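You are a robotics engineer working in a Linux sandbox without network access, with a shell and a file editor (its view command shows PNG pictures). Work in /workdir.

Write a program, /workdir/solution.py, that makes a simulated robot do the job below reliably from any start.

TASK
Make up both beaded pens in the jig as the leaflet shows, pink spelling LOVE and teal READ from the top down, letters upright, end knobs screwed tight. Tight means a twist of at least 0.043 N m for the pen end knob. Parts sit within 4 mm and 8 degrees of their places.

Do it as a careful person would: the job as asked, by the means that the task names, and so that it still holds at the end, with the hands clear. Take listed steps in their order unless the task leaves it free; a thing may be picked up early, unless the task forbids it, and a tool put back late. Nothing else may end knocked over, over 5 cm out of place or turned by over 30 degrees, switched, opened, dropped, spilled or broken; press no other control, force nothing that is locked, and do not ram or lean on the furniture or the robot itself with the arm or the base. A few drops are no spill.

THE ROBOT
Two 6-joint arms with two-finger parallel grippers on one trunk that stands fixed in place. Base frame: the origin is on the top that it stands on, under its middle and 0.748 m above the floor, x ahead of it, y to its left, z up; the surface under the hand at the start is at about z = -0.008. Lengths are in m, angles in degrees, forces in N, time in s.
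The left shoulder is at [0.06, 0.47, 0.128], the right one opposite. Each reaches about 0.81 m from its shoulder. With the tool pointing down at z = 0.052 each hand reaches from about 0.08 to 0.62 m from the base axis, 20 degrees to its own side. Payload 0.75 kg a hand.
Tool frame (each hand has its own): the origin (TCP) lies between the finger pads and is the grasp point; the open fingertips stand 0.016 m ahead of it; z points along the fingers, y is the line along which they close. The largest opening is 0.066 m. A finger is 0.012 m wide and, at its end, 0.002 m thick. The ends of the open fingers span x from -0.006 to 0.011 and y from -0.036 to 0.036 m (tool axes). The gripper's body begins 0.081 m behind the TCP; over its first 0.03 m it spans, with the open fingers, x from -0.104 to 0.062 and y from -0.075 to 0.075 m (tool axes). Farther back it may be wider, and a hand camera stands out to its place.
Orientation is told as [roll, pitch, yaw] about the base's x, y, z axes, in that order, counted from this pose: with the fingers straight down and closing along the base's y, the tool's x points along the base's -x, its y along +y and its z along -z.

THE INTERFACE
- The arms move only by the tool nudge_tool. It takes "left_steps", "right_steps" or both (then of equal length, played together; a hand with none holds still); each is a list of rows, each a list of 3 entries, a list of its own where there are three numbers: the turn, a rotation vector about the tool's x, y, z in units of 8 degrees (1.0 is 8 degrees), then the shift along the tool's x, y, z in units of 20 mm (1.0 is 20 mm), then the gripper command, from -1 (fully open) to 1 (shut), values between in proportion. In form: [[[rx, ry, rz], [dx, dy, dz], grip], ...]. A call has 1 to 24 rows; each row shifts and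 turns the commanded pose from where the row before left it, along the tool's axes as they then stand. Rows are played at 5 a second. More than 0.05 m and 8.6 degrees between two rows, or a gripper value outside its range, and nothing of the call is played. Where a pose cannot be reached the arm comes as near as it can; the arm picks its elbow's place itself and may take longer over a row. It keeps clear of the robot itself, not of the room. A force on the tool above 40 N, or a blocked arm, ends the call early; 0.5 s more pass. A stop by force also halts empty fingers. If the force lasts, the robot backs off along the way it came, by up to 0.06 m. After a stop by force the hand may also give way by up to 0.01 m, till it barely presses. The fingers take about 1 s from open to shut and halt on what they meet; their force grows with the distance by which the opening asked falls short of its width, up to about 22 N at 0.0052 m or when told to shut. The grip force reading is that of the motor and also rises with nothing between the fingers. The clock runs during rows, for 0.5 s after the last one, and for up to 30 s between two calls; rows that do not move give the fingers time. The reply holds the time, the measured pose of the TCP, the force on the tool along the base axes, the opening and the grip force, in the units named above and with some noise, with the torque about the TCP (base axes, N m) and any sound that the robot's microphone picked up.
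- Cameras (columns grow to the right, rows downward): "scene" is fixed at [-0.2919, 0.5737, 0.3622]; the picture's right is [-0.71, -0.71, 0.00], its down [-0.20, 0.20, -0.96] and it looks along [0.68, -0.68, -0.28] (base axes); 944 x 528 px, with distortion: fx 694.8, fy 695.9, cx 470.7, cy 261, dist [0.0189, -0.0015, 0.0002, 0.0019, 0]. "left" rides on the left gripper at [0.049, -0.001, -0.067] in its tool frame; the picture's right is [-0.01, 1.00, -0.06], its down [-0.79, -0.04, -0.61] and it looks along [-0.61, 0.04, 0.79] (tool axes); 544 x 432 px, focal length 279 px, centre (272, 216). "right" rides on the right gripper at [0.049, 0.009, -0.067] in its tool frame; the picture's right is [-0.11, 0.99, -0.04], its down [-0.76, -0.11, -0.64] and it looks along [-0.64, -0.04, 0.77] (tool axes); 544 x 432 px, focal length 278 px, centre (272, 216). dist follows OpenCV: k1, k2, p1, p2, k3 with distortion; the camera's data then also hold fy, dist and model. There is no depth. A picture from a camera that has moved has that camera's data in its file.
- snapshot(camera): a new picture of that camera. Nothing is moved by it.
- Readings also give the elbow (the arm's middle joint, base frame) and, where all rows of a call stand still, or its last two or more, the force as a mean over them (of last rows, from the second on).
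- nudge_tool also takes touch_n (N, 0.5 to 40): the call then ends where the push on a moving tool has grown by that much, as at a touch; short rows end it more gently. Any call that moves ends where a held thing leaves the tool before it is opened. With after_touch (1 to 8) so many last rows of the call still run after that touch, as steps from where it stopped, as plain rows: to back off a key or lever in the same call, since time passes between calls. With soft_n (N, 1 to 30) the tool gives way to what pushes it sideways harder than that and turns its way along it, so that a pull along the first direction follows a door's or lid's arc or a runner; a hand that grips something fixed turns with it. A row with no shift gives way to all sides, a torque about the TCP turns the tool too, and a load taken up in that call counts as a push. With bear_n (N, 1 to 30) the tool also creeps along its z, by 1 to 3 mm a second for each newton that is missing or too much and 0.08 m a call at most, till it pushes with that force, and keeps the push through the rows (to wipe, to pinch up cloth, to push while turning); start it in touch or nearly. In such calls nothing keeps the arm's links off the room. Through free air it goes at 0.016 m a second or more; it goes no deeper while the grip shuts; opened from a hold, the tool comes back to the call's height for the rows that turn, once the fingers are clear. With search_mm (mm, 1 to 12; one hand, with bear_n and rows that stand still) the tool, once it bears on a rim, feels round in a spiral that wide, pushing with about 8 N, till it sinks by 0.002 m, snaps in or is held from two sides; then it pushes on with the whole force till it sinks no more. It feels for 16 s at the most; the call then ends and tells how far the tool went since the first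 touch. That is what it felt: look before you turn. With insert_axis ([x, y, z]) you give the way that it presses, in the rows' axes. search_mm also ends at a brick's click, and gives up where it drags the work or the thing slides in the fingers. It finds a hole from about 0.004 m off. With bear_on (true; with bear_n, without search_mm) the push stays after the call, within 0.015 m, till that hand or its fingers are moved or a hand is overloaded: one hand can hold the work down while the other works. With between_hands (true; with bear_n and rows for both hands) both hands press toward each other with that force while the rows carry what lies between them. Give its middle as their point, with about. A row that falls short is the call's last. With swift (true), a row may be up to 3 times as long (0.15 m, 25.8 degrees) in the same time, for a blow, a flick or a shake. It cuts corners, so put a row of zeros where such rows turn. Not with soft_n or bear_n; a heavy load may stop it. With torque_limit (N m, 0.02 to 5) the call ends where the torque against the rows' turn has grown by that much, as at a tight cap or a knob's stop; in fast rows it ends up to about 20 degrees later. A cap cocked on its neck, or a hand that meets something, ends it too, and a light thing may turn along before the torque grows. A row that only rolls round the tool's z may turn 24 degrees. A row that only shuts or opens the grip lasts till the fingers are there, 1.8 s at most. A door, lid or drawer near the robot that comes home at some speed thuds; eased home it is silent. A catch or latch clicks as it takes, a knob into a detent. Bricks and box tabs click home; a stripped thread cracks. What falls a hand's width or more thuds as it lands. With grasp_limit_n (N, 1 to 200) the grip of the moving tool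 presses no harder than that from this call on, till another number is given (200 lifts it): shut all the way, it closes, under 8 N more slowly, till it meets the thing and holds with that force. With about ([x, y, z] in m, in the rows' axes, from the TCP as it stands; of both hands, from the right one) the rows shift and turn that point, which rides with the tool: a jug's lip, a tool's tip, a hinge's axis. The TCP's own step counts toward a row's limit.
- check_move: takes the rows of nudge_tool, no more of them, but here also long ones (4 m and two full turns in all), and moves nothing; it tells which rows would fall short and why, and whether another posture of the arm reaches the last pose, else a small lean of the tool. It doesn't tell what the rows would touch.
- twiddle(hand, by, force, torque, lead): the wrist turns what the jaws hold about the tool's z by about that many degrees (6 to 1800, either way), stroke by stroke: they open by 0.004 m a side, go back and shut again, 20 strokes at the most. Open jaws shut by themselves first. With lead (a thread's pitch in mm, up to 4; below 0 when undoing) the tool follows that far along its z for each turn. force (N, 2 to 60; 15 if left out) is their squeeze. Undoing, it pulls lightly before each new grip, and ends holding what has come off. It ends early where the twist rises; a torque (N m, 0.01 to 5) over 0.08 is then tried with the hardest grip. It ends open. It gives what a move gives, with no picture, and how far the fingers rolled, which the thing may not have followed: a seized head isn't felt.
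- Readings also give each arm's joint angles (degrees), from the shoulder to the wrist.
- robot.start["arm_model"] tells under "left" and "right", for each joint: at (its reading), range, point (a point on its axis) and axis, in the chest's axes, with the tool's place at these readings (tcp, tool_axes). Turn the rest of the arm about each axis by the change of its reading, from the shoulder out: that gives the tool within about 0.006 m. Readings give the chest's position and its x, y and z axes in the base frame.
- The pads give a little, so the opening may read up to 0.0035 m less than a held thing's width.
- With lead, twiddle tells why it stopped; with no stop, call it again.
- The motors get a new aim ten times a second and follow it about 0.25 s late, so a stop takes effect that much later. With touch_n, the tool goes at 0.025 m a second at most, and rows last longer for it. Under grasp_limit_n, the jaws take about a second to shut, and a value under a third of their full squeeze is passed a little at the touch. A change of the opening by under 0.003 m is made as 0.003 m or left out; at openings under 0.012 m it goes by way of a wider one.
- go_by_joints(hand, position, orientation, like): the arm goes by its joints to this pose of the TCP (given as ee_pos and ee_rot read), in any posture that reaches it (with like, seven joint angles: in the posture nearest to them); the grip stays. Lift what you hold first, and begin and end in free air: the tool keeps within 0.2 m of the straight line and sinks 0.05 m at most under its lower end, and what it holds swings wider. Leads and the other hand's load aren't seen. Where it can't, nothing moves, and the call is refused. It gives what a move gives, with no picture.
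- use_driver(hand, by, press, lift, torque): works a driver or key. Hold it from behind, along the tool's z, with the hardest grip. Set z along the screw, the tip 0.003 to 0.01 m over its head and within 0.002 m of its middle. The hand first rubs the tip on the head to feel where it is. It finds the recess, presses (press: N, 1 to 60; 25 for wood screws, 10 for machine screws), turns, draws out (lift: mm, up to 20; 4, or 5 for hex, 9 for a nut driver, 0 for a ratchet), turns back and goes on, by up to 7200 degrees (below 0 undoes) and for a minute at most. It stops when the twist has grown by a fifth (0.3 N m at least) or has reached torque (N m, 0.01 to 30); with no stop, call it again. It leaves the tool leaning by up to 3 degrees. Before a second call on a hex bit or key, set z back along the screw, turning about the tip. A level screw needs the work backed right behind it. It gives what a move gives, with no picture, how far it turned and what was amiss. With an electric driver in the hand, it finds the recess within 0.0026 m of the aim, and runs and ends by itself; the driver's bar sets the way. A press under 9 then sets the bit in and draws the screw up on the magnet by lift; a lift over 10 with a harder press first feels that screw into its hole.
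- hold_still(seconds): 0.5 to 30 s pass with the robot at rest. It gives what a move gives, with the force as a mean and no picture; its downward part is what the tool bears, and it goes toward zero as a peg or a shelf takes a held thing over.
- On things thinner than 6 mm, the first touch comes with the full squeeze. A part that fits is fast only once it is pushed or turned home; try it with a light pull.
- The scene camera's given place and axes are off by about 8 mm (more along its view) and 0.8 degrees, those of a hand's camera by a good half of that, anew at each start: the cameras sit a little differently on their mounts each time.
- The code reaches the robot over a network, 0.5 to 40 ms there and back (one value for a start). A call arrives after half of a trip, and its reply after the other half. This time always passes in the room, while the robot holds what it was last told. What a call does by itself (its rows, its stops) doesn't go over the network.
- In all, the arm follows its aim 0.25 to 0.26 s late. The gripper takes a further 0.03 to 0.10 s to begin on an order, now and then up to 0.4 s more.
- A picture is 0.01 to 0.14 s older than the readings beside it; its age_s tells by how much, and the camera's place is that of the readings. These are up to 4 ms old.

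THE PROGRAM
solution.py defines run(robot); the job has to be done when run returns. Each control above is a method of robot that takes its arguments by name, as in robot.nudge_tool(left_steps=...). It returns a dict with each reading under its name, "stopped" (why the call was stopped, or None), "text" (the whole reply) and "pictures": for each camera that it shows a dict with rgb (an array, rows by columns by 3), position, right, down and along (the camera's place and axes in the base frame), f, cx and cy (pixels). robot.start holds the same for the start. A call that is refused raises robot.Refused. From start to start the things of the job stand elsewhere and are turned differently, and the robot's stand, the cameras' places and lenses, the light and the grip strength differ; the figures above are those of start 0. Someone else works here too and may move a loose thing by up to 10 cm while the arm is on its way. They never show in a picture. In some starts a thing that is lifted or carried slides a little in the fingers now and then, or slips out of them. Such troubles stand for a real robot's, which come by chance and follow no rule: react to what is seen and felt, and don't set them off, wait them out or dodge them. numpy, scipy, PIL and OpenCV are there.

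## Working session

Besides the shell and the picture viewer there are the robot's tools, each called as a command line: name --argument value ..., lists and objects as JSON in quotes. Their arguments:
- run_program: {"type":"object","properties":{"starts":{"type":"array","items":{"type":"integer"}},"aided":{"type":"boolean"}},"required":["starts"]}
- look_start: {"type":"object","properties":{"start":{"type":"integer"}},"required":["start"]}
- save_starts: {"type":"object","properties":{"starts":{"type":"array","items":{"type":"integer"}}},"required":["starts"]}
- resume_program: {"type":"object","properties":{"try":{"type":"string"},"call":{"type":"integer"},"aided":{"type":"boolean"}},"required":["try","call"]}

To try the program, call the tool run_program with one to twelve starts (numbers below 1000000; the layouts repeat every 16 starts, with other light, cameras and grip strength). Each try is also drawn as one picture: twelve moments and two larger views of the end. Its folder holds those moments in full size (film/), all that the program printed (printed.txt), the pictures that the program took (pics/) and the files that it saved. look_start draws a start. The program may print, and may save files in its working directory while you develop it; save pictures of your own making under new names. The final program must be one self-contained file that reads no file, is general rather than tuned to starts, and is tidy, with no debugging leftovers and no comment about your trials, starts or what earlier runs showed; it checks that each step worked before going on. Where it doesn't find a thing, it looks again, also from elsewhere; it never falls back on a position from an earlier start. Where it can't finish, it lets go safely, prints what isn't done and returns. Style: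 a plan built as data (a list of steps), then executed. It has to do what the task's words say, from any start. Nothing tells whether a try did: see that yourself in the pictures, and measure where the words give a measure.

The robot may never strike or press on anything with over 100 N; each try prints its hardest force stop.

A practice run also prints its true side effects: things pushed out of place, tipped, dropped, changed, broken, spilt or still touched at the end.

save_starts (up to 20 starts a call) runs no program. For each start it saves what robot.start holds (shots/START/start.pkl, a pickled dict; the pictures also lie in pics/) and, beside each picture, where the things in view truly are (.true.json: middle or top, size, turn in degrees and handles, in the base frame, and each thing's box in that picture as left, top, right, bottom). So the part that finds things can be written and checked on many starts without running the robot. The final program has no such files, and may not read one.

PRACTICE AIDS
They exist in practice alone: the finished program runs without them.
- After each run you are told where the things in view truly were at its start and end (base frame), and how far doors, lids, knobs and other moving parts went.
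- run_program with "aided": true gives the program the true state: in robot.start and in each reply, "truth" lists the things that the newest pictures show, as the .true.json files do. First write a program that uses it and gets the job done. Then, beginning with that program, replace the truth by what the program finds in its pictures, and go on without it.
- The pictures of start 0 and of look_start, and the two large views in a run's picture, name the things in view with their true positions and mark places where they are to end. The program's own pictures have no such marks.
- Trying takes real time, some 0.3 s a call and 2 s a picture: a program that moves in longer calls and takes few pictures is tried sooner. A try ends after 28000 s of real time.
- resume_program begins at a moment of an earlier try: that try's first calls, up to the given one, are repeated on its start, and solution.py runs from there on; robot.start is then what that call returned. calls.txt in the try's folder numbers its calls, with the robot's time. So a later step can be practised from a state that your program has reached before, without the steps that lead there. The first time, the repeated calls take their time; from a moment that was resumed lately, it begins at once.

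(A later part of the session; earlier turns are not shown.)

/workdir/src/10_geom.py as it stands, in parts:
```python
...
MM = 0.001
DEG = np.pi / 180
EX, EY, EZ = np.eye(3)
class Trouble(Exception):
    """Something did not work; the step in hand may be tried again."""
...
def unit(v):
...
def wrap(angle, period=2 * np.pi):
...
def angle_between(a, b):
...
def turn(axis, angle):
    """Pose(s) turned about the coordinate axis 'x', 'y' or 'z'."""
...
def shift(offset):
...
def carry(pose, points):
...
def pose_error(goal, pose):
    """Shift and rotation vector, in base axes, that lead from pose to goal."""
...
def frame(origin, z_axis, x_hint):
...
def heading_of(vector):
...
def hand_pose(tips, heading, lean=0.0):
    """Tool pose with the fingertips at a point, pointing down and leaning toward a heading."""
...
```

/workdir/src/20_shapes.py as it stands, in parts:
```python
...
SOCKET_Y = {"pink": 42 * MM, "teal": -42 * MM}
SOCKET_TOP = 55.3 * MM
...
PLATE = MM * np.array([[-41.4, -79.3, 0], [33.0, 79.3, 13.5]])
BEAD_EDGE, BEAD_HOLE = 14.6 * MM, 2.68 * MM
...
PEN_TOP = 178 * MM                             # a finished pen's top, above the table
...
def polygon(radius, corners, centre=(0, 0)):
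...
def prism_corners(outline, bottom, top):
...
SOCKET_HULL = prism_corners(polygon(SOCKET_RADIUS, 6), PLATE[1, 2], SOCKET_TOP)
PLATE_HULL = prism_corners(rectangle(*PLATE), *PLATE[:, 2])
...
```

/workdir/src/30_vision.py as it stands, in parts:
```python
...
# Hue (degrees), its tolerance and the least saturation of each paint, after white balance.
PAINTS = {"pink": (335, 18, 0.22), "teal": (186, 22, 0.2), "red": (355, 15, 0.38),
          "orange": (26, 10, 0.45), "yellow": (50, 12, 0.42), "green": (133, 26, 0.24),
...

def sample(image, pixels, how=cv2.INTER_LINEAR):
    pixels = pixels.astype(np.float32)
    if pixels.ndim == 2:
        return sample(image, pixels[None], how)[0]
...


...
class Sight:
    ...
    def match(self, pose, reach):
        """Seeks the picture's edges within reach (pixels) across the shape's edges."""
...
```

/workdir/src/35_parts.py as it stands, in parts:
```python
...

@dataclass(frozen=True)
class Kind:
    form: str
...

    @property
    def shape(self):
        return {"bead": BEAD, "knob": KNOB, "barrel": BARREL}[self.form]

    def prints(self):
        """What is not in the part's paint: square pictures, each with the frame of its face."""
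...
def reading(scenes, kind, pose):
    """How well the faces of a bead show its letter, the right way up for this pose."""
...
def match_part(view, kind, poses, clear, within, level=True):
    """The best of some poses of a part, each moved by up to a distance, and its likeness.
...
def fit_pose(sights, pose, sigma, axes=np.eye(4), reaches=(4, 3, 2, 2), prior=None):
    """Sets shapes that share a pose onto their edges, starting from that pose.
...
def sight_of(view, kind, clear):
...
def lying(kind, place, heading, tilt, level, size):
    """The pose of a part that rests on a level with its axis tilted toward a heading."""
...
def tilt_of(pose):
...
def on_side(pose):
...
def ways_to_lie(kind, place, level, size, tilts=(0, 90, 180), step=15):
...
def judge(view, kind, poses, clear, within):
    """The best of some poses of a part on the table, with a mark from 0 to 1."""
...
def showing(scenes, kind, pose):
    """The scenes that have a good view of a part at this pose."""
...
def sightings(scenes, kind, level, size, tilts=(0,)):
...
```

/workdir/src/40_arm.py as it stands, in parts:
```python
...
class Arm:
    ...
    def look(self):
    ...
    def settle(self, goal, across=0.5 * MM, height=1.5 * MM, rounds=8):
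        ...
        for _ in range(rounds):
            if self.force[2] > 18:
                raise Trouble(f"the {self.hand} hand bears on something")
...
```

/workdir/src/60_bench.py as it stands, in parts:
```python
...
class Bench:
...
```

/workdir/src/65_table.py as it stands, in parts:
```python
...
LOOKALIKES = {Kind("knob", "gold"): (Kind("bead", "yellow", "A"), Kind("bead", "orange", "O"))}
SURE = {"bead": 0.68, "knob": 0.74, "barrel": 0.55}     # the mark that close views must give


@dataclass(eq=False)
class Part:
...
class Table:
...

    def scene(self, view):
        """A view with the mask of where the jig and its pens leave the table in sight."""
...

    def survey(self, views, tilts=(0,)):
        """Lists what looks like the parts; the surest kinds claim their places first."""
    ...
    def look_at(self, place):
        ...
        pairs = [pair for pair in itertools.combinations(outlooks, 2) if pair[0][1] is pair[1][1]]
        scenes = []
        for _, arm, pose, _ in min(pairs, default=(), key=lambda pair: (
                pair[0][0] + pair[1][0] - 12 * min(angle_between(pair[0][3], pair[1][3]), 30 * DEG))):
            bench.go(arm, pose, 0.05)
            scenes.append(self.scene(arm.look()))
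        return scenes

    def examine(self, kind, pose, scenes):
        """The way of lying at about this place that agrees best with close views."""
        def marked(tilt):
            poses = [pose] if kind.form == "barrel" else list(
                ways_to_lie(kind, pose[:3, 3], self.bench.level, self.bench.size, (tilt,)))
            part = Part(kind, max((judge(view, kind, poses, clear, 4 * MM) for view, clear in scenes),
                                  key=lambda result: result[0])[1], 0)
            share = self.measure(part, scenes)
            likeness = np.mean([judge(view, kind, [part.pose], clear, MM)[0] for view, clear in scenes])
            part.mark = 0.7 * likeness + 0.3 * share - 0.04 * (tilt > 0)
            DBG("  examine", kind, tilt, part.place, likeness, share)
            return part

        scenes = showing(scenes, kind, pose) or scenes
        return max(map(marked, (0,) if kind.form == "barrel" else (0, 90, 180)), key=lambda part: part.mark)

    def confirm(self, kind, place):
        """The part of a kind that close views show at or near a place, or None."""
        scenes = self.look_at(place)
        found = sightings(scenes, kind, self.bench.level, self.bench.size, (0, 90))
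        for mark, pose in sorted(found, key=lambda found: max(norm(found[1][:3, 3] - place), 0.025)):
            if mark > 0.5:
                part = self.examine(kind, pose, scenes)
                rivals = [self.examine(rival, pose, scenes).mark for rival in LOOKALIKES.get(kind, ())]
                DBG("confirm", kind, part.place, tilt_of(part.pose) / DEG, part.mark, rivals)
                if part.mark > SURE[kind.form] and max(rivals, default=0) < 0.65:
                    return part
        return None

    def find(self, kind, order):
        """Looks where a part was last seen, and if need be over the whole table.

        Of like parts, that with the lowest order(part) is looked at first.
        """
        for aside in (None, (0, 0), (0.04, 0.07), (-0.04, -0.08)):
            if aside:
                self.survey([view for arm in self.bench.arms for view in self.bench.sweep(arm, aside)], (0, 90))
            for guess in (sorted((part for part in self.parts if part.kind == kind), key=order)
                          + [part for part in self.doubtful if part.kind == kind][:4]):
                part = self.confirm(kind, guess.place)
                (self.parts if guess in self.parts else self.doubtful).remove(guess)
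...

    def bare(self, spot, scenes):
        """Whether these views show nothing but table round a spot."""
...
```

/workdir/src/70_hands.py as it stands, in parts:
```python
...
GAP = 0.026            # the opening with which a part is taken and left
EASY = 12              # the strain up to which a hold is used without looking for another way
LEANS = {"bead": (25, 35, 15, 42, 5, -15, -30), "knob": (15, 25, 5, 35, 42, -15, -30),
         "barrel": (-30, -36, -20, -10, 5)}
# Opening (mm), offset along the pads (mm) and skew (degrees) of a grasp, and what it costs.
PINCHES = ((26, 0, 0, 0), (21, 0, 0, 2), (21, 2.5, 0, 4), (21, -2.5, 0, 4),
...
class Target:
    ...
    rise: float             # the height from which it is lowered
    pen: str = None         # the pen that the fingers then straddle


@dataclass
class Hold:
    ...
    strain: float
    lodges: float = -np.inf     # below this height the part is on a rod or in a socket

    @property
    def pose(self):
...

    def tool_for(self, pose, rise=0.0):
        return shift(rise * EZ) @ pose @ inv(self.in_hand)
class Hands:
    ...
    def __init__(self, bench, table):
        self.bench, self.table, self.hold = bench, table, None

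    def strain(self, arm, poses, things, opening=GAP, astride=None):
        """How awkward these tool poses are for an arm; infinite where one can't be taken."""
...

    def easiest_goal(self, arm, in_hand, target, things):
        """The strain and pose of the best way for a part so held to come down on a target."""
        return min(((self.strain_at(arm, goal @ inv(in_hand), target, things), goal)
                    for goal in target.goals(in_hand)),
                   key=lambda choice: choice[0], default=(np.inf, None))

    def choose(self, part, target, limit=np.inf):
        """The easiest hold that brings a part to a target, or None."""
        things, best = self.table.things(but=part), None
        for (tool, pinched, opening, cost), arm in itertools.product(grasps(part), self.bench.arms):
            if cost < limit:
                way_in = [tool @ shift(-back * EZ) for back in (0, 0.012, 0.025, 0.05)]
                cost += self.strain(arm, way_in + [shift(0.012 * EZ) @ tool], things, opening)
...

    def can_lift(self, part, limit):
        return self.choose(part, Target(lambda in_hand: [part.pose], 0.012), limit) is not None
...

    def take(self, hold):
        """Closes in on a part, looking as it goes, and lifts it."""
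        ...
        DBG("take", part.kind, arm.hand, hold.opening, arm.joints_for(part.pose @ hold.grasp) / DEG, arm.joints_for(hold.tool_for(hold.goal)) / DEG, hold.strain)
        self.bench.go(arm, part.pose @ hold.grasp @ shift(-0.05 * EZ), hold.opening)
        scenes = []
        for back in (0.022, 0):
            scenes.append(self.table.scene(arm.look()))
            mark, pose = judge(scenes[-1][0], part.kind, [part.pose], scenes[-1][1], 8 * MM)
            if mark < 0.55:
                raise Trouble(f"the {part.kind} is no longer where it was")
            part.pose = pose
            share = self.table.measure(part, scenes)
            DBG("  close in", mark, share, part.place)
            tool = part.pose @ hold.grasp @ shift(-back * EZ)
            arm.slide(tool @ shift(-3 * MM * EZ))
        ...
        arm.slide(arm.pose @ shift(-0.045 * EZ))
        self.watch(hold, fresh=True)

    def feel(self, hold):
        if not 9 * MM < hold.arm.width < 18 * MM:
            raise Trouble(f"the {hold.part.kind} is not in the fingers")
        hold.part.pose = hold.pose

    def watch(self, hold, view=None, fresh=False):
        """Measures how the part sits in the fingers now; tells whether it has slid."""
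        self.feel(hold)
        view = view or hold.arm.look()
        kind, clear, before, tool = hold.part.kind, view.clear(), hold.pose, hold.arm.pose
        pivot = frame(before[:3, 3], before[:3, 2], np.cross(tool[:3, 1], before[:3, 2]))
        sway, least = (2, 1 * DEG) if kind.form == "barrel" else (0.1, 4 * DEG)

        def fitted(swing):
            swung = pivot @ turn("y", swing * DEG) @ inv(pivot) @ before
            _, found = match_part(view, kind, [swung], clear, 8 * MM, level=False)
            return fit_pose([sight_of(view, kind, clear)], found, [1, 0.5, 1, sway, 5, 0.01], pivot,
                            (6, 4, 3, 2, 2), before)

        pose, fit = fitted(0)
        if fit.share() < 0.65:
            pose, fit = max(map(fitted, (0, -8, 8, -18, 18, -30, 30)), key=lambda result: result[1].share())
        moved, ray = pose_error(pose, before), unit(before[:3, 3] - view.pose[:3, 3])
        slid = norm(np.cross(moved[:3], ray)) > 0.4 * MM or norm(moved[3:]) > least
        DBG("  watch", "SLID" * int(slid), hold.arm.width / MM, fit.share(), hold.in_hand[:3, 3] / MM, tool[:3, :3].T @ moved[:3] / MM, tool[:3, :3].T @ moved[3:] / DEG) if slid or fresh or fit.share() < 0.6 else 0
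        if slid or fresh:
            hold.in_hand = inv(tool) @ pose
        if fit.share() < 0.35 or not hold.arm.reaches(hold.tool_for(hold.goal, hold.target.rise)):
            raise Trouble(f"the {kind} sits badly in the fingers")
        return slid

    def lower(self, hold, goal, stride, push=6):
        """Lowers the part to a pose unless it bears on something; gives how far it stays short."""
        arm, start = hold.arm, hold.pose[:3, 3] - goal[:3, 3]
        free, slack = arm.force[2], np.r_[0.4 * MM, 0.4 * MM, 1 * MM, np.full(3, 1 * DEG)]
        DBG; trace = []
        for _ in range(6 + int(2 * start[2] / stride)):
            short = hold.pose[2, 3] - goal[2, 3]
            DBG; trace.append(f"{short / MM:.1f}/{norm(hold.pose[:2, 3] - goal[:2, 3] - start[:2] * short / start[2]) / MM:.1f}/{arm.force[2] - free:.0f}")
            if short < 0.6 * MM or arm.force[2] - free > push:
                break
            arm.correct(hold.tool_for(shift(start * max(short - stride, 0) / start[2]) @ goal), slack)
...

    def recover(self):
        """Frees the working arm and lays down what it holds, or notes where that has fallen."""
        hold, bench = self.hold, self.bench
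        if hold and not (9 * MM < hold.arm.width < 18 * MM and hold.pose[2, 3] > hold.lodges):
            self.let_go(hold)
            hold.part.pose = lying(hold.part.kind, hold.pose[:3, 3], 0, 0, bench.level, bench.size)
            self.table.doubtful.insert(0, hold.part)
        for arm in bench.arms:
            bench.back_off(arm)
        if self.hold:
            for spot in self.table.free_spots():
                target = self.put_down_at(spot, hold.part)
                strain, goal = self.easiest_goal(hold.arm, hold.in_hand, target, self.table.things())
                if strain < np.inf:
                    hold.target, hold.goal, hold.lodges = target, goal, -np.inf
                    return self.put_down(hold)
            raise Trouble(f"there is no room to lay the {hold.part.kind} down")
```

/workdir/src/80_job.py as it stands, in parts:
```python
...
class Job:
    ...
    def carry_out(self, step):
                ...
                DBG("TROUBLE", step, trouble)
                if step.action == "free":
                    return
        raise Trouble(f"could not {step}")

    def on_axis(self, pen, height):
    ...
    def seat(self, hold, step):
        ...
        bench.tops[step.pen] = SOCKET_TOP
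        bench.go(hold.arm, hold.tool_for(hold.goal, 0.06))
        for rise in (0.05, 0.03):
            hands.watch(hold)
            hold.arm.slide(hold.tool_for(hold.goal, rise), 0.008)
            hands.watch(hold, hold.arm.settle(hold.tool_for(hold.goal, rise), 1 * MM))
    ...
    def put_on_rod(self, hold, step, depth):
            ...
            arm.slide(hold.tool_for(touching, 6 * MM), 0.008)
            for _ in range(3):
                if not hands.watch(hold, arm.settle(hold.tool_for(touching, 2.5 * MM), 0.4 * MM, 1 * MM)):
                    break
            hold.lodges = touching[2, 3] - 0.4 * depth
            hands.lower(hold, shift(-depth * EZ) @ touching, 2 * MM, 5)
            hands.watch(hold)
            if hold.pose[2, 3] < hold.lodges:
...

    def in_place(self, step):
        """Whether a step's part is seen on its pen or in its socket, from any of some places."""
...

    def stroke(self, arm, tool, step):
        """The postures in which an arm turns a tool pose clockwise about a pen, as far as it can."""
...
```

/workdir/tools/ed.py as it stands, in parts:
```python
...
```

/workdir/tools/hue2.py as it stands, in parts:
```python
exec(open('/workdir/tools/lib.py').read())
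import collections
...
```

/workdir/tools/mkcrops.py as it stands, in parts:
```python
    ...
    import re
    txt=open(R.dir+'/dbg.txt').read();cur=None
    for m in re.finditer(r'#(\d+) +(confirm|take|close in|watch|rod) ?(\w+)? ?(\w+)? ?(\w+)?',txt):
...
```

```bash
cd /workdir && cat > /tmp/e.py <<'E'
exec(open('/workdir/tools/ed.py').read())
span('30','PAINTS = {','\n\ndef sample','''PAINTS = {"pink": (338, 27, 0.22), "teal": (184, 24, 0.2), "red": (355, 17, 0.38),
          "orange": (26, 11, 0.45), "yellow": (50, 12, 0.42), "green": (133, 26, 0.24),
          "blue": (219, 16, 0.33), "purple": (268, 28, 0.22), "gold": (42, 17, 0.38)}
''')
sub('40','self.force[2] > 18','self.force[2] > 8')
# table
span('65','    def scene(self, view):','    def survey','''    def level_under(self, place):
        """The height of the jig's plate if a place is over it, else that of the table."""
        local = carry(inv(self.bench.jig), place)
        on_plate = np.array_equal(local[:2], np.clip(local, *PLATE)[:2])
        return self.bench.level + on_plate * self.bench.size * PLATE[1, 2]

    def scene(self, view, place=np.zeros(3)):
        """A view with the mask of where the jig leaves what lies level with a place in sight."""
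        jig, tops = self.bench.jig, self.bench.tops
        hulls = [carry(jig, PLATE_HULL)] * int(self.level_under(place) == self.bench.level)
        for paint, y in SOCKET_Y.items():
            pen = prism_corners(polygon(14 * MM, 6), SOCKET_TOP, tops[paint])
            hulls += [carry(jig @ shift(y * EY), hull) for hull in (SOCKET_HULL, pen)]
        return view, view.clear(hulls)

''')
sub('65','self.scene(arm.look()))','self.scene(arm.look(), place))')
span('65','    def examine(','    def bare(','''    def examine(self, kind, pose, scenes):
        """The way of lying at about this place that agrees best with close views."""
        scenes, place, ways = showing(scenes, kind, pose) or scenes, pose[:3, 3], []
        for tilt in {"barrel": (0,), "bead": (0, 90), "knob": (0, 90, 180)}[kind.form]:
            poses = [pose] if kind.form == "barrel" else list(
                ways_to_lie(kind, place, self.level_under(place), self.bench.size, (tilt,)))
            rough = max((judge(view, kind, poses, clear, 4 * MM) for view, clear in scenes),
                        key=lambda result: result[0])
            part = Part(kind, rough[1], 0)
            share = self.measure(part, scenes)
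            for flip in (0, np.pi)[:1 + (kind.form == "bead")]:
                way = part.pose @ turn("x", flip)
                alike = np.mean([judge(view, kind, [way], clear, MM)[0] for view, clear in scenes])
                mark = 0.7 * alike + 0.3 * share - 0.04 * (tilt_of(way) > 45 * DEG)
                if kind.form == "bead":
                    mark = 0.5 * mark + 0.5 * reading(scenes, kind, way)
                DBG("  examine", kind, round(tilt_of(way) / DEG), part.place, alike, share, mark) if mark > 0.7 or tilt + flip == 0 else 0
                ways.append(Part(kind, way, mark))
        return max(ways, key=lambda part: part.mark)

    def confirm(self, kind, place):
        """The part of a kind that close views show at or near a place, or None."""
        scenes, level = self.look_at(place), self.level_under(place)
        found = sightings(scenes, kind, level, self.bench.size, (0, 90))
        found.sort(key=lambda sighting: max(norm(sighting[1][:3, 3] - place), 0.025))
        for mark, pose in found:
            if mark > 0.42 and self.level_under(pose[:3, 3]) == level:
                part = self.examine(kind, pose, scenes)
                rivals = [self.examine(rival, pose, scenes) for rival in LOOKALIKES.get(kind, ())]
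                DBG("confirm", kind, part.place, tilt_of(part.pose) / DEG, part.mark, [r.mark for r in rivals])
                if part.mark > SURE[kind.form] and all(rival.mark < 0.68 for rival in rivals):
                    return part
        return None

    def places_to_look(self, kind, order):
        """Where a part was last seen, then whatever looks like it on the table, and the jig."""
        for aside in (None, (0, 0), (0.04, 0.07), (-0.04, -0.08)):
            if aside:
                views = [view for arm in self.bench.arms for view in self.bench.sweep(arm, aside)]
                self.survey(views, (0, 90))
            for guess in (sorted((part for part in self.parts if part.kind == kind), key=order)
                          + [part for part in self.doubtful if part.kind == kind][:4]):
                yield guess.place
                for known in (self.parts, self.doubtful):
                    known[:] = [part for part in known if part is not guess]
            if aside:
                yield from carry(self.bench.jig, PLATE_SPOTS)

    def find(self, kind, order):
        """Looks for a part of a kind; of like parts, that with the lowest order comes first."""
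        for place in self.places_to_look(kind, order):
            part = self.confirm(kind, place)
            if part:
                self.parts = [other for other in self.parts if other.gap(part.place) > 0
                              and not (other.kind == kind and other.gap(place) < 0)] + [part]
                self.bench.open_places.append(part.place.copy())
                return part
        raise Trouble(f"the {kind} was not found")

''')
sub('65','''SURE = {"bead": 0.68, "knob": 0.74, "barrel": 0.55}     # the mark that close views must give
''','''SURE = {"bead": 0.68, "knob": 0.74, "barrel": 0.55}     # the mark that close views must give
PLATE_SPOTS = MM * np.array([[0, 0, 21], [20, 68, 21], [20, -68, 21]])
''')
# hands
span('70','# Opening (mm), offset','@dataclass\nclass Target','''# Opening and offset along the pads (mm), skew and sideways cant (degrees), and what a pinch costs.
PINCHES = [(26, 0, 0, 0, 0), (21, 0, 0, 0, 2), (21, 2.5, 0, 0, 4), (21, -2.5, 0, 0, 4),
           (23, 0, 15, 0, 6), (23, 0, -15, 0, 6)]
ROUGH_PINCHES = [(21 + min(abs(skew), 30) / 6 + abs(cant) / 8, 0, skew, cant,
                  4 + (abs(skew) + abs(cant)) / 7)
                 for skew in (0, 15, -15, 30, -30, 45) for cant in (0, 15, -15, 28, -28)]


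def grasps(part, rough):
    """Ways to pinch a resting part: tool pose, the part's pose once pinched, opening and cost."""
    form, size = part.kind.form, norm(part.pose[:3, 2])
    along = heading_of(part.pose[:, 2 if on_side(part.pose) else 0])
    step = {"bead": 90, "knob": 30, "barrel": 360}[form]
    if on_side(part.pose):
        step = max(step, 180) // (1 + rough)
    point = part.place - 2 * MM * EZ * (form != "bead")
    for opening, offset, skew, cant, cost in PINCHES + ROUGH_PINCHES * rough:
        if skew and form != "bead":
            continue
        aligned = shift(part.place) @ turn("z", skew * DEG) @ shift(-part.place) @ part.pose
        for rank, lean in enumerate(LEANS[form]):
            for heading in along + DEG * (skew + np.arange(0, 360, step)):
                tool = (shift(point) @ turn("z", heading) @ turn("x", cant * DEG)
                        @ hand_pose(offset * MM * EX, 0, lean * DEG))
                yield tool, part.pose if rough else aligned, opening * MM * size, cost + 0.4 * rank


''')
sub('70','''    pen: str = None         # the pen that the fingers then straddle
''','''    pen: str = None         # the pen that the fingers then straddle
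    rough: bool = False     # whether any pinch will do, however the part sits in it
''')
sub('70','''    lodges: float = -np.inf     # below this height the part is on a rod or in a socket
''','''    lodges: float = -np.inf     # below this height the part is on a rod or in a socket
    by_flats: bool = False      # whether a barrel has rolled off its corners in the fingers
''')
sub('70','''        self.bench, self.table, self.hold = bench, table, None
''','''        self.bench, self.table, self.hold = bench, table, None
        self.failed_grasps = []
''')
sub('70','''        for (tool, pinched, opening, cost), arm in itertools.product(grasps(part), self.bench.arms):
            if cost < limit:
''','''        for grasp, arm in itertools.product(grasps(part, target.rough), self.bench.arms):
            tool, pinched, opening, cost = grasp
            if cost < limit:
                cost += 5 * sum(norm(pose_error(tool, failed) / np.repeat([8 * MM, 20 * DEG], 3)) < 1
                                for failed in self.failed_grasps)
''')
span('70','    def can_lift(','    def take(','''    def moved_to(self, spot, part):
        """The target of leaving a part at a spot the way up that it is."""
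        goals = turn("z", DEG * np.arange(0, 360, 30)) @ part.pose
        goals[:, :3, 3] = spot - (part.kind.shape.corners @ part.pose[2, :3]).min() * EZ
        return Target(lambda in_hand: goals, 0.04, rough=True)

    def can_lift(self, part, limit, rough=False):
        return self.choose(part, Target(lambda _: [part.pose], 0.012, rough=rough), limit) is not None

    def choose_relay(self, part, target, limit=np.inf):
        """A hold that moves a part to a spot from where it can go to its target, or None."""
        fallback, spots = None, list(itertools.islice(self.table.free_spots(), 25))
        for spot in spots * self.can_lift(part, min(2 * limit, 25)):
            hold = self.choose(part, self.put_down_at(spot, part), limit)
            if hold:
                heading = heading_of(hold.tool_for(hold.goal)[:, 1])
                upright = lying(part.kind, spot, heading, 0, spot[2], self.bench.size)
                left = Part(part.kind, hold.goal if on_side(hold.goal) else upright, 1)
                if self.choose(left, target, EASY):
                    return hold
            fallback = fallback or hold
        for spot in spots * (not fallback and self.can_lift(part, 2 * limit, rough=True)):
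            fallback = fallback or self.choose(part, self.moved_to(spot, part), limit)
        return fallback

''')
sub('70','''        self.bench.go(arm, part.pose @ hold.grasp @ shift(-0.05 * EZ), hold.opening)
        scenes = []
        for back in (0.022, 0):
            scenes.append(self.table.scene(arm.look()))
            mark, pose = judge(scenes[-1][0], part.kind, [part.pose], scenes[-1][1], 8 * MM)
            if mark < 0.55:
                raise Trouble(f"the {part.kind} is no longer where it was")
            part.pose = pose
            share = self.table.measure(part, scenes)
            DBG("  close in", mark, share, part.place)
''','''        self.failed_grasps.append(part.pose @ hold.grasp)
        self.bench.go(arm, part.pose @ hold.grasp @ shift(-0.05 * EZ), hold.opening)
        scenes = []
        for back in (0.022, 0):
            view, clear = self.table.scene(arm.look(), part.place)
            if showing([(view, clear)], part.kind, part.pose):
                mark, pose = judge(view, part.kind, [part.pose], clear, 8 * MM)
                if mark < 0.45:
                    raise Trouble(f"the {part.kind} is no longer where it was")
                part.pose = pose
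                scenes.append((view, clear))
                self.table.measure(part, scenes)
                DBG("  close in", mark, part.place)
''')
sub('70','''        self.watch(hold, fresh=True)

    def feel(self, hold):
        if not 9 * MM < hold.arm.width < 18 * MM:
''','''        self.watch(hold, fresh=True)
        self.failed_grasps.pop()

    def feel(self, hold):
        if not hold.firm:
''')
sub('70','''    def tool_for(self, pose, rise=0.0):''','''    @property
    def firm(self):
        return 9 * MM < self.arm.width < (22 if self.target.rough else 18) * MM

    def tool_for(self, pose, rise=0.0):''')
span('70','    def watch(','    def lower(','''    def watch(self, hold, view=None, fresh=False):
        """Measures how the part sits in the fingers now; tells whether it has slid."""
        self.feel(hold)
        if hold.target.rough:
            return False
        arm, kind = hold.arm, hold.part.kind
        rolled = kind.form == "barrel" and hold.by_flats != (arm.width < FLATS * self.bench.size)
        if rolled:
            hold.in_hand, hold.by_flats = hold.in_hand @ turn("z", 30 * DEG), not hold.by_flats
        view = view or arm.look()
        clear, before, tool = view.clear(), hold.pose, arm.pose
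        pivot = frame(before[:3, 3], before[:3, 2], np.cross(tool[:3, 1], before[:3, 2]))
        sway, least = (2, 1 * DEG) if kind.form == "barrel" else (0.1, 4 * DEG)

        def fitted(swing):
            swung = pivot @ turn("y", swing * DEG) @ inv(pivot) @ before
            _, found = match_part(view, kind, [swung], clear, 8 * MM, level=False)
            return fit_pose([sight_of(view, kind, clear)], found, [1, 0.5, 1, sway, 5, 0.01], pivot,
                            (6, 4, 3, 2, 2), before)

        pose, fit = fitted(0)
        if fit.share() < 0.65:
            pose, fit = max(map(fitted, (0, -8, 8, -18, 18, -30, 30)),
                            key=lambda result: result[1].share())
        moved, ray = pose_error(pose, before), unit(before[:3, 3] - view.pose[:3, 3])
        slid = rolled or norm(np.cross(moved[:3], ray)) > 0.4 * MM or norm(moved[3:]) > least
        DBG("  watch", "SLID" * int(slid), "ROLLED" * int(rolled), arm.width / MM, fit.share(), hold.in_hand[:3, 3] / MM, tool[:3, :3].T @ moved[:3] / MM, tool[:3, :3].T @ moved[3:] / DEG) if slid or fresh or fit.share() < 0.6 else 0
        if fit.share() > 0.35 and (slid or fresh):
            hold.in_hand = inv(tool) @ pose
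        if rolled or not arm.reaches(hold.tool_for(hold.goal, hold.target.rise)):
            hold.goal = self.easiest_goal(arm, hold.in_hand, hold.target, self.table.things())[1]
        if hold.goal is None or (hold.target.pen and fit.share() < 0.35):
            raise Trouble(f"the {kind} sits badly in the fingers")
        return slid

''')
span('70','    def easiest_goal(','    def choose(','''    def easiest_goal(self, arm, in_hand, target, things):
        """The strain and pose of the best way for a part so held to come down on a target."""
        choices = [(self.strain_at(arm, goal @ inv(in_hand), target, things), goal)
                   for goal in target.goals(in_hand)]
        return min([(np.inf, None)] + choices, key=lambda choice: choice[0])

''')
sub('70','''EASY = 12 ''','''FLATS = 11.75 * MM     # a smaller opening holds a barrel by its flats, not by its corners
EASY = 12 ''')
span('70','    def recover(',None,'''    def recover(self):
        """Frees the working arm and lays down what it holds, or notes where that has fallen."""
        hold, bench = self.hold, self.bench
        if hold and not (hold.firm and hold.pose[2, 3] > hold.lodges):
            self.let_go(hold)
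            hold.part.pose = lying(hold.part.kind, hold.pose[:3, 3], 0, 0, bench.level, bench.size)
            self.table.doubtful.insert(0, hold.part)
        for arm in bench.arms:
            bench.back_off(arm)
        if self.hold:
            for leave, spot in itertools.product((self.put_down_at, self.moved_to),
                                                 self.table.free_spots()):
                target = leave(spot, hold.part)
                _, goal = self.easiest_goal(hold.arm, hold.in_hand, target, self.table.things())
                if goal is not None:
                    hold.target, hold.goal, hold.lodges = target, goal, -np.inf
                    return self.put_down(hold)
            raise Trouble(f"there is no room to lay the {hold.part.kind} down")


''')
# job
sub('80','''                if step.action == "free":
                    return
        raise Trouble(f"could not {step}")
''','''        if step.action != "free":
            raise Trouble(f"could not {step}")
''')
sub('80','''        bench.go(hold.arm, hold.tool_for(hold.goal, 0.06))
        for rise in (0.05, 0.03):
            hands.watch(hold)
''','''        for _ in range(3):
            bench.go(hold.arm, hold.tool_for(hold.goal, 0.06))
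            if not hands.watch(hold):
                break
        for rise in (0.05, 0.03):
''')
sub('80','''        scenes = []
        for place in places:
            self.bench.go(arm, place)
''','''        scenes = []
        self.bench.go(arm, places[0])
        for place in places:
            arm.slide(place)
''')
E
python /tmp/e.py && python tools/build.py && cat > tools/ev3.py <<'E'
# in-place checks: marks for the right kind, and for parts that are not there yet
exec(open('/workdir/tools/lib.py').read())
import re,collections
res=collections.defaultdict(list)
for d in sys.argv[1:]:
    d=d.replace('_','_start');R=Run(d,'s0.pkl');b=R.bench
    sockets=[carry(b.jig@shift(y*EY),SOCKET_HULL) for y in SOCKET_Y.values()]
    for l in open(R.dir+'/dbg.txt'):
        m=re.match(r'#(\d+) STEP (\d+)',l)
        if m: n=int(m[2])
        m=re.match(r'#(\d+)   check',l)
        if not m: continue
        v=R.view(int(m[1]));clear=v.clear(sockets)
        for k in (n,n+2):
            if not 12<=k<20: continue
            st=PLAN[k];P=b.jig@shift([0,SOCKET_Y[st.pen],st.height])
            there=any(kind_of(t)==st.kind and norm(np.array(t['centre'])-P[:3,3])<.012 for t in v.truth)
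            mark,seen=match_part(v,st.kind,P@turn('z',DEG*np.arange(0,90,15)),clear,6*MM,level=False)
            res[st.kind.paint,k==n,there].append((mark,reading([(v,clear)],st.kind,seen),d[:4]+d[9:]+':'+m[1]))
for k,r in sorted(res.items()):
    DBG(k,len(r),np.round([x[0] for x in r],2),'\n      ',np.round([x[1] for x in r],2), [x[2] for x in r] if k[1] and not k[2] and len(r)<4 else '')
E
python tools/ev3.py 030_0 030_3 030_4 030_5 030_7 030_8 030_11 030_14 029_1
```

```text
(blue False False) 8 [0.11 0.21 0.04 0.24 0.09 0.18 0.26 0.33] 
       [0.27 0.04 0.16 0.33 0.18 -0.09 -0.15 -0.18] 
(blue True False) 60 [0.3 0.3 0.18 0.34 0.3 0.31 0.29 0.18 0.34 0.31 0.18 0.12 0.19 0.16 0.38 0.17 0.17 0.2 0.18 0.38 0.17 0.13 0.2 0.18 0.4 0.2 0.13 0.2 0.19 0.4 0.31 0.21 0.25 0.31 0.2 0.32 0.21 0.18 0.31 0.16 0.31 0.2 0.25 0.3 0.23 0.3 0.28 0.19 0.31 0.23 0.29 0.21 0.19 0.31 0.21 0.33 0.18 0.22 0.31 0.22] 
       [-0.24 -0.09 -0.04 -0.18 0.08 -0.18 -0.22 -0.06 -0.15 0.11 0.22 0.25 0.31 0.34 -0.24 0.06 0.05 0.1 0.24 -0.23 0.01 0.22 0.09 0.21 -0.24 -0.12 -0.2 0.12 0.2 -0.24 -0.28 0.12 0.39 -0.21 -0.02 -0.3 0.12 0.03 -0.13 0.32 -0.23 0.1 0.36 0.15 -0.05 -0.2 -0.31 0.02 -0.03 -0.09 -0.22 0.1 0.4 -0.18 -0.11 -0.26 0.1 0.31 0.02 -0.12] 
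(blue True True) 6 [0.73 0.78 0.8 0.69 0.68 0.82] 
       [0.95 0.89 0.91 0.95 0.93 0.96] 
(green False False) 39 [0.28 0.16 0.38 0.23 0.33 0.21 0. 0.12 0. 0.13 0.24 0.11 0.34 0.23 0.13 0.11 0.17 0. 0.24 0.14 0.14 0.15 0. 0.22 0.14 0.17 0.13 0. 0.23 0.12 0.17 0.19 0. 0.27 0.09 0.15 0.21 0. 0.21] 
       [0.16 -0.07 -0.09 -0.05 -0.09 0.15 0.19 0.21 0.02 0.05 0.38 0.34 -0.06 -0.06 0.2 0.41 0.43 0.13 0.08 0.29 0.39 0.09 0.18 0.08 0.28 0.46 0.07 0.21 0.08 0.25 0.07 0.44 0.23 0.09 0.17 0.42 0.13 0.13 0.23] 
(green True True) 9 [0.76 0.77 0.73 0.77 0.76 0.77 0.68 0.69 0.76] 
       [0.95 0.95 0.97 0.96 0.93 0.93 0.97 0.93 0.98] 
(orange False False) 8 [0.24 0.19 0.2 0.17 0.32 0.25 0.22 0.25] 
       [0.47 0.07 0.25 0.27 0.15 0.4 0.27 0.25] 
(orange True False) 5 [0.24 0.21 0.29 0.22 0.25] 
       [0.36 0.45 0.24 0.34 0.49] 
(orange True True) 8 [0.79 0.78 0.73 0.77 0.82 0.73 0.69 0.73] 
       [0.94 0.95 0.95 0.96 0.95 0.97 0.97 0.95] 
(purple False False) 9 [0.18 0.17 0.22 0. 0.19 0.23 0.14 0.28 0.21] 
       [0.11 -0.37 -0.2 -0.19 -0.22 -0.29 -0.17 -0.32 -0.13] 
(purple True True) 8 [0.78 0.81 0.78 0.82 0.82 0.76 0.82 0.8] 
       [0.95 0.95 0.97 0.86 0.89 0.96 0.96 0.97] 
(red False False) 13 [0.21 0.12 0.27 0.22 0.26 0.22 0.27 0.26 0.28 0.17 0.26 0.24 0.2] 
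       [0.01 0.15 -0.18 -0.12 -0.19 0.51 -0.16 -0.1 0.02 0.4 -0.07 -0.08 0.39] 
(red True True) 8 [0.8 0.81 0.78 0.83 0.84 0.8 0.74 0.77] 
       [0.95 0.94 0.93 0.9 0.91 0.95 0.93 0.96] 
(white False False) 19 [0.42 0.51 0.57 0.5 0.51 0.48 0.61 0.46 0.54 0.51 0.39 0.51 0.57 0.44 0.53 0.54 0.38 0.41 0.49] 
       [0.38 0.45 0.62 0.5 0.55 0.37 0.63 0.47 0.59 0.54 0.47 0.32 0.54 0.44 0.55 0.51 0.33 0.53 0.6] 
(white True False) 2 [0.56 0.59] 
       [0.61 0.6] (030_3:602 030_5:630)
(white True True) 15 [0.84 0.82 0.88 0.92 0.9 0.83 0.84 0.92 0.85 0.88 0.89 0.87 0.85 0.86 0.82] 
       [0.94 0.9 0.95 0.97 0.96 0.89 0.91 0.95 0.93 0.96 0.95 0.97 0.95 0.95 0.95] 
(yellow False False) 9 [0.15 0.21 0.19 0.16 0.1 0.14 0.26 0.27 0.17] 
       [0.23 0.07 0.35 0.5 0.14 0.09 0.34 0.37 0.31] 
(yellow True True) 8 [0.79 0.78 0.78 0.82 0.78 0.71 0.66 0.83] 
       [0.92 0.96 0.96 0.89 0.94 0.95 0.94 0.93] 
```

```bash
cd /workdir && cat > /tmp/e.py <<'E'
exec(open('/workdir/tools/ed.py').read())
span('80','    def in_place(','    def stroke(','''    def views_of(self, step):
        """Scenes of a step's place from different sides, taken as they are asked for."""
        bench, place, rays = self.bench, self.on_axis(step.pen, step.height)[:3, 3], []
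        bench.tops[step.pen] = PEN_TOP
        sockets = [carry(self.on_axis(pen, 0), SOCKET_HULL) for pen in SOCKET_Y]
        arms = sorted(bench.arms, key=lambda arm: -abs(arm.q - REST_JOINTS).max())
        for arm, distance, lean, aside in itertools.product(
                arms, (0.16, 0.2, 0.25), (35, 45, 25), (0, -30, 30, -60, 60)):
            outlook = arm.aimed_at(place, distance, arm.bearing(place) + aside * DEG, lean * DEG)
            ray = outlook[:3, :3] @ GAZE
            line_of_sight = place - np.outer(np.arange(0.03, distance, 0.005), ray)
            if (len(rays) < 5 and all(angle_between(ray, other) > 20 * DEG for other in rays)
                    and bench.can_be(arm, outlook, 8 * MM, opening=0.05)
                    and bench.jig_gap(line_of_sight, step.pen).min() > 6 * MM):
                bench.go(arm, outlook, 0.05)
                view = arm.look()
                rays.append(ray)
                yield view, view.clear(sockets)

    def in_place(self, step):
        """Whether a step's part is seen on its pen or in its socket."""
        poses = self.on_axis(step.pen, step.height) @ turn("z", DEG * np.arange(0, 90, 15))
        for view, clear in self.views_of(step):
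            mark, seen = match_part(view, step.kind, poses, clear, 6 * MM, level=False)
            legible = step.kind.form != "bead" or reading([(view, clear)], step.kind, seen) > 0.74
            DBG("  check", mark, legible, (seen - poses[0])[:3, 3] / MM)
            if mark > 0.52 and legible:
                return True
        return False

''')
E
python /tmp/e.py; cat > exp/e12.py <<'E'
def run(robot):
    job=restore_job(robot,'030_start7',23);b,H=job.bench,job.hands
    jy=heading_of(b.jig[:,0])/DEG
    def yaws(a):
        a.look();T=sorted([t for t in REC[0].truth if norm(np.array(t['centre'][:2])-b.socket(pen)[:2])<.02],key=lambda t:t['centre'][2])
        return ' '.join(f"{t['name'][:3]}:{wrap(t['yaw']-jy-30*('barrel' in t['name']),60 if 'barrel' in t['name'] else 90):.0f}" for t in T)
    for pen in ('pink','teal'):
        hs=[STACK+(r+.5)*BEAD_EDGE-1.5*MM for r in (3,2,1,0)];ways=[]
        for a,lean,h in itertools.product(b.arms,(35,45,25,55,15),(0,90,180,270)):
            P=[hand_pose(b.socket(pen,z),(jy+h-2)*DEG,lean*DEG) for z in hs]
            s=H.strain(a,P+[P[0]@shift(-.04*EZ),P[-1]@shift(-.04*EZ)],None,.03,pen)
            if s<99: ways.append((s+abs(lean-40)*.1,a,lean,h,P))
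        ways.sort(key=lambda w:w[0]);DBG([(w[0],w[1].hand,w[2],w[3]) for w in ways[:8]])
        _,a,lean,h,P=ways[0]
        b.go(a,P[0]@shift(-.05*EZ),.03);DBG('before',yaws(a))
        def pinch(p,f,off=0):
            a.slide(p,.008);a.settle(p,.7*MM,1*MM);a.grip(0,grasp_limit_n=f);w=a.width;y1=yaws(a);F=a.force
            if off:
                ax=shift(b.socket(pen));a.slide(ax@turn('z',off*DEG)@inv(ax)@a.pose,.008)
            a.grip(.03);DBG('pinch',f,off,w*1000,F,y1,'->',yaws(a))
        for p in P: pinch(p,8 if pen=='pink' else 20)
        for i,off in ((0,20),(0,30),(0,-40),(2,20),(2,-30)):
            pinch(P[i],8,off);pinch(P[i],8 if pen=='pink' else 20)
        for p in P: pinch(p,8 if pen=='pink' else 20)
        a.slide(P[0]);a.slide(P[0]@shift(-.05*EZ));DBG('after',yaws(a))
    job.withdraw()
E
python tools/build.py exp/e12.py
```

```text
(no output)
```

resume_program --try "030_start7" --call 1476 --aided true

```text
start 7: the program ran to its end; ended at 2382 s after 392 calls; force stops 0; side effects: none; picture: runs/032_start7/film.png
truly, at the start (base frame, m): pink pen barrel middle [0.326, 0.183, 0.01], turned 46.0 degrees; white letter bead middle [0.26, 0.07, -0.001], turned 19.0 degrees; purple letter bead middle [0.288, -0.309, -0.001], turned -47.0 degrees; orange letter bead middle [0.251, -0.066, -0.001], turned -14.0 degrees; red letter bead middle [0.356, -0.125, -0.001], turned -40.0 degrees; teal pen barrel middle [0.373, 0.197, 0.01], turned 10.0 degrees; green letter bead middle [0.473, 0.044, -0.001], turned 36.0 degrees; yellow letter bead middle [0.268, -0.176, -0.001], turned -89.0 degrees; white letter bead middle [0.45, -0.133, -0.001], turned -21.0 degrees; blue letter bead middle [0.445, -0.198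, -0.001], turned -77.0 degrees; pen end knob middle [0.21, -0.037, 0.0], turned -137.0 degrees; pen end knob middle [0.208, 0.286, 0.0], turned -37.0 degrees; pen rest middle [0.344, 0.205, -0.001], turned -76.0 degrees; leaflet middle [0.612, 0.088, 0.132], turned -82.0 degrees; flower type block middle [0.245, 0.415, 0.003], turned -77.0 degrees
truly, at the end (base frame, m): pink pen barrel middle [0.345, 0.06, 0.081], turned -85.0 degrees; white letter bead middle [0.353, -0.017, 0.128], turned 95.0 degrees; purple letter bead middle [0.345, 0.058, 0.113], turned 170.0 degrees; orange letter bead middle [0.345, 0.058, 0.128], turned 9.0 degrees; red letter bead middle [0.345, 0.058, 0.142], turned -147.0 degrees; teal pen barrel middle [0.353, -0.019, 0.081], turned -25.0 degrees; green letter bead middle [0.353, -0.018, 0.098], turned 94.0 degrees; yellow letter bead middle [0.353, -0.018, 0.113], turned 3.0 degrees; white letter bead middle [0.346, 0.059, 0.098], turned 7.0 degrees; blue letter bead middle [0.353, -0.017, 0.142], turned -45.0 degrees; pen end knob middle [0.345, 0.057, 0.158], turned -168.0 degrees; pen end knob middle [0.353, -0.017, 0.158], turned -7.0 degrees; letter s type block middle [0.254, 0.541, 0.003], turned -127.0 degrees; letter l type block middle [0.188, 0.542, 0.003], turned -103.0 degrees; letter i type block middle [0.184, 0.46, 0.002], turned -41.0 degrees; flower type block middle [0.245, 0.415, 0.003], turned -77.0 degrees
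```

```bash
cd /workdir && cut -c1-200 runs/032_start7/dbg.txt
```

```text
#2 ((2.148 left 35 270) (2.366 left 35 0) (2.588 left 45 0) (2.669 left 25 270) (2.766 left 45 270) (3.191 left 25 0) (3.372 left 15 270) (3.39 right 45 0))
#6 before pin:-6 whi:-19 pur:-30 ora:-14 red:-22 pen:-0
#12 pinch 8 0 15.3 [-1.7 1.7 0.] pin:-4 whi:-17 pur:-28 ora:-11 red:1 pen:2 -> pin:-4 whi:-17 pur:-28 ora:-11 red:1 pen:2
#22 pinch 8 0 14.5 [-0.8 1.6 -0.8] pin:-4 whi:-17 pur:-27 ora:-2 red:3 pen:3 -> pin:-4 whi:-17 pur:-27 ora:-2 red:3 pen:3
#36 pinch 8 0 18.9 [0.7 0. 0.3] pin:-3 whi:-17 pur:-27 ora:-1 red:3 pen:3 -> pin:-3 whi:-16 pur:-27 ora:-1 red:4 pen:3
#50 pinch 8 0 14.7 [1. 0.4 1.] pin:-2 whi:-2 pur:-10 ora:14 red:17 pen:5 -> pin:-2 whi:-2 pur:-10 ora:14 red:17 pen:5
#63 pinch 8 20 14.4 [0.7 -1.4 1.] pin:-3 whi:-4 pur:-11 ora:12 red:-2 pen:3 -> pin:5 whi:5 pur:-3 ora:20 red:18 pen:11
#71 pinch 8 0 18.1 [-0.4 1.7 -0.4] pin:4 whi:4 pur:-3 ora:20 red:18 pen:11 -> pin:4 whi:4 pur:-4 ora:19 red:17 pen:11
#80 pinch 8 30 14.3 [2.6 -2.5 0.1] pin:3 whi:3 pur:-5 ora:19 red:-2 pen:10 -> pin:3 whi:4 pur:-4 ora:20 red:28 pen:10
#96 pinch 8 0 19.2 [0.2 0.1 0.8] pin:3 whi:3 pur:-4 ora:19 red:26 pen:9 -> pin:3 whi:3 pur:-4 ora:19 red:26 pen:9
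#105 pinch 8 -40 14.5 [1.5 -0.5 0.2] pin:3 whi:3 pur:-5 ora:16 red:-2 pen:9 -> pin:-1 whi:-1 pur:-9 ora:11 red:-33 pen:6
#115 pinch 8 0 19.6 [1.3 -1.1 0.7] pin:-1 whi:-1 pur:-9 ora:11 red:-33 pen:6 -> pin:-1 whi:-1 pur:-9 ora:11 red:-33 pen:6
#124 pinch 8 20 14.9 [1. 0.1 0.7] pin:-1 whi:-0 pur:-3 ora:12 red:-33 pen:6 -> pin:5 whi:7 pur:18 ora:29 red:-19 pen:11
#132 pinch 8 0 15.4 [-2. 0.7 0.1] pin:2 whi:5 pur:2 ora:13 red:-32 pen:8 -> pin:2 whi:5 pur:2 ora:13 red:-32 pen:8
#139 pinch 8 -30 14.9 [1.3 -1.3 -0.3] pin:1 whi:4 pur:-0 ora:12 red:-32 pen:8 -> pin:-2 whi:-0 pur:-32 ora:-20 red:30 pen:4
#153 pinch 8 0 19.5 [0.9 -1.2 0.] pin:-2 whi:-0 pur:-32 ora:-20 red:31 pen:4 -> pin:-2 whi:-0 pur:-32 ora:-20 red:31 pen:4
#165 pinch 8 0 19.6 [1.1 -0.9 0.3] pin:-0 whi:2 pur:-30 ora:-18 red:30 pen:6 -> pin:-0 whi:2 pur:-29 ora:-18 red:30 pen:7
#177 pinch 8 0 16.1 [-0.9 1.7 0.7] pin:-0 whi:2 pur:-29 ora:-7 red:20 pen:7 -> pin:-0 whi:2 pur:-29 ora:-7 red:17 pen:7
#185 pinch 8 0 15.8 [0.2 0.6 3.4] pin:1 whi:3 pur:-14 ora:5 red:28 pen:7 -> pin:-0 whi:3 pur:-14 ora:5 red:29 pen:7
#195 pinch 8 0 15.4 [-1.5 0.9 1.2] pin:-0 whi:2 pur:-15 ora:4 red:28 pen:7 -> pin:-0 whi:2 pur:-15 ora:4 red:28 pen:7
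#198 after pin:-0 whi:2 pur:-15 ora:4 red:28 pen:7
#198 ((2.12 right 35 90) (2.284 right 35 0) (2.505 right 45 0) (2.594 right 45 90) (2.733 right 25 90) (2.809 left 45 0) (3.131 right 25 0) (3.544 left 35 0))
#204 before tea:-5 gre:-9 yel:-10 whi:-10 blu:-10 pen:-19
#214 pinch 20 0 14.3 [-0.7 -0.8 -0.2] tea:-5 gre:-9 yel:-10 whi:-9 blu:-1 pen:-19 -> tea:-5 gre:-9 yel:-10 whi:-9 blu:-1 pen:-19
#224 pinch 20 0 14.3 [-0.4 -0.2 2.] tea:-5 gre:-9 yel:-9 whi:-2 blu:3 pen:-19 -> tea:-5 gre:-9 yel:-9 whi:-2 blu:3 pen:-19
#232 pinch 20 0 14.1 [-2. -1.6 1.8] tea:-5 gre:-5 yel:-2 whi:-0 blu:6 pen:-19 -> tea:-5 gre:-5 yel:-2 whi:-0 blu:6 pen:-19
#252 pinch 20 0 14.1 [-1. 0.2 4.2] tea:-5 gre:-1 yel:-0 whi:3 blu:8 pen:-19 -> tea:-5 gre:-1 yel:1 whi:3 blu:9 pen:-19
#259 pinch 8 20 14.5 [1.2 2.2 0.5] tea:-4 gre:-1 yel:1 whi:3 blu:-2 pen:-19 -> tea:7 gre:10 yel:12 whi:14 blu:17 pen:-8
#277 pinch 20 0 14.4 [1. 0.8 -0.5] tea:1 gre:5 yel:7 whi:9 blu:-2 pen:-14 -> tea:1 gre:5 yel:7 whi:9 blu:-2 pen:-14
#286 pinch 8 30 14.5 [-1.8 -2.2 0.] tea:-2 gre:3 yel:4 whi:7 blu:-2 pen:-17 -> tea:7 gre:13 yel:15 whi:17 blu:25 pen:-6
#292 pinch 20 0 14.1 [3.2 1.9 -0.2] tea:3 gre:2 yel:3 whi:5 blu:1 pen:-10 -> tea:3 gre:2 yel:3 whi:5 blu:1 pen:-10
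#299 pinch 8 -40 14.3 [-2.6 -1.7 -0.1] tea:2 gre:1 yel:2 whi:5 blu:-2 pen:-10 -> tea:-4 gre:-7 yel:-5 whi:-4 blu:-41 pen:-17
#305 pinch 20 0 19.6 [-1.2 -2.9 -0.7] tea:-4 gre:-7 yel:-5 whi:-4 blu:-41 pen:-17 -> tea:-4 gre:-7 yel:-5 whi:-4 blu:-41 pen:-17
#312 pinch 8 20 14.5 [1.5 -0.2 1.7] tea:-4 gre:-6 yel:-1 whi:-1 blu:-38 pen:-17 -> tea:-2 gre:-2 yel:19 whi:19 blu:-18 pen:-14
#320 pinch 20 0 14.3 [0.7 1.6 -1.] tea:-2 gre:-5 yel:-2 whi:2 blu:-35 pen:-14 -> tea:-1 gre:-4 yel:-1 whi:2 blu:-35 pen:-14
#343 pinch 8 -30 14.5 [-2.6 -2.8 0.] tea:-1 gre:-4 yel:-3 whi:-0 blu:-37 pen:-14 -> tea:-0 gre:-6 yel:-32 whi:-30 blu:24 pen:-13
#351 pinch 20 0 14.3 [-1.7 -1.4 0.4] tea:-0 gre:5 yel:-3 whi:-8 blu:40 pen:-12 -> tea:-0 gre:5 yel:-3 whi:-8 blu:40 pen:-12
#359 pinch 20 0 19.5 [-0.1 0.1 0.] tea:-0 gre:5 yel:-3 whi:-8 blu:43 pen:-12 -> tea:-0 gre:5 yel:-3 whi:-8 blu:43 pen:-12
#371 pinch 20 0 14.1 [0.2 -1.3 0.9] tea:1 gre:5 yel:-3 whi:3 blu:42 pen:-12 -> tea:-0 gre:5 yel:-3 whi:2 blu:42 pen:-12
#379 pinch 20 0 14.1 [0.3 0. 1.] tea:-0 gre:5 yel:-2 whi:1 blu:41 pen:-12 -> tea:-0 gre:5 yel:-2 whi:1 blu:41 pen:-12
#387 pinch 20 0 14.3 [0.6 -1.3 3.7] tea:-0 gre:-1 yel:-2 whi:-0 blu:40 pen:-12 -> tea:-0 gre:-1 yel:-2 whi:-0 blu:40 pen:-12
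#390 after tea:-0 gre:-1 yel:-2 whi:-0 blu:40 pen:-12
```

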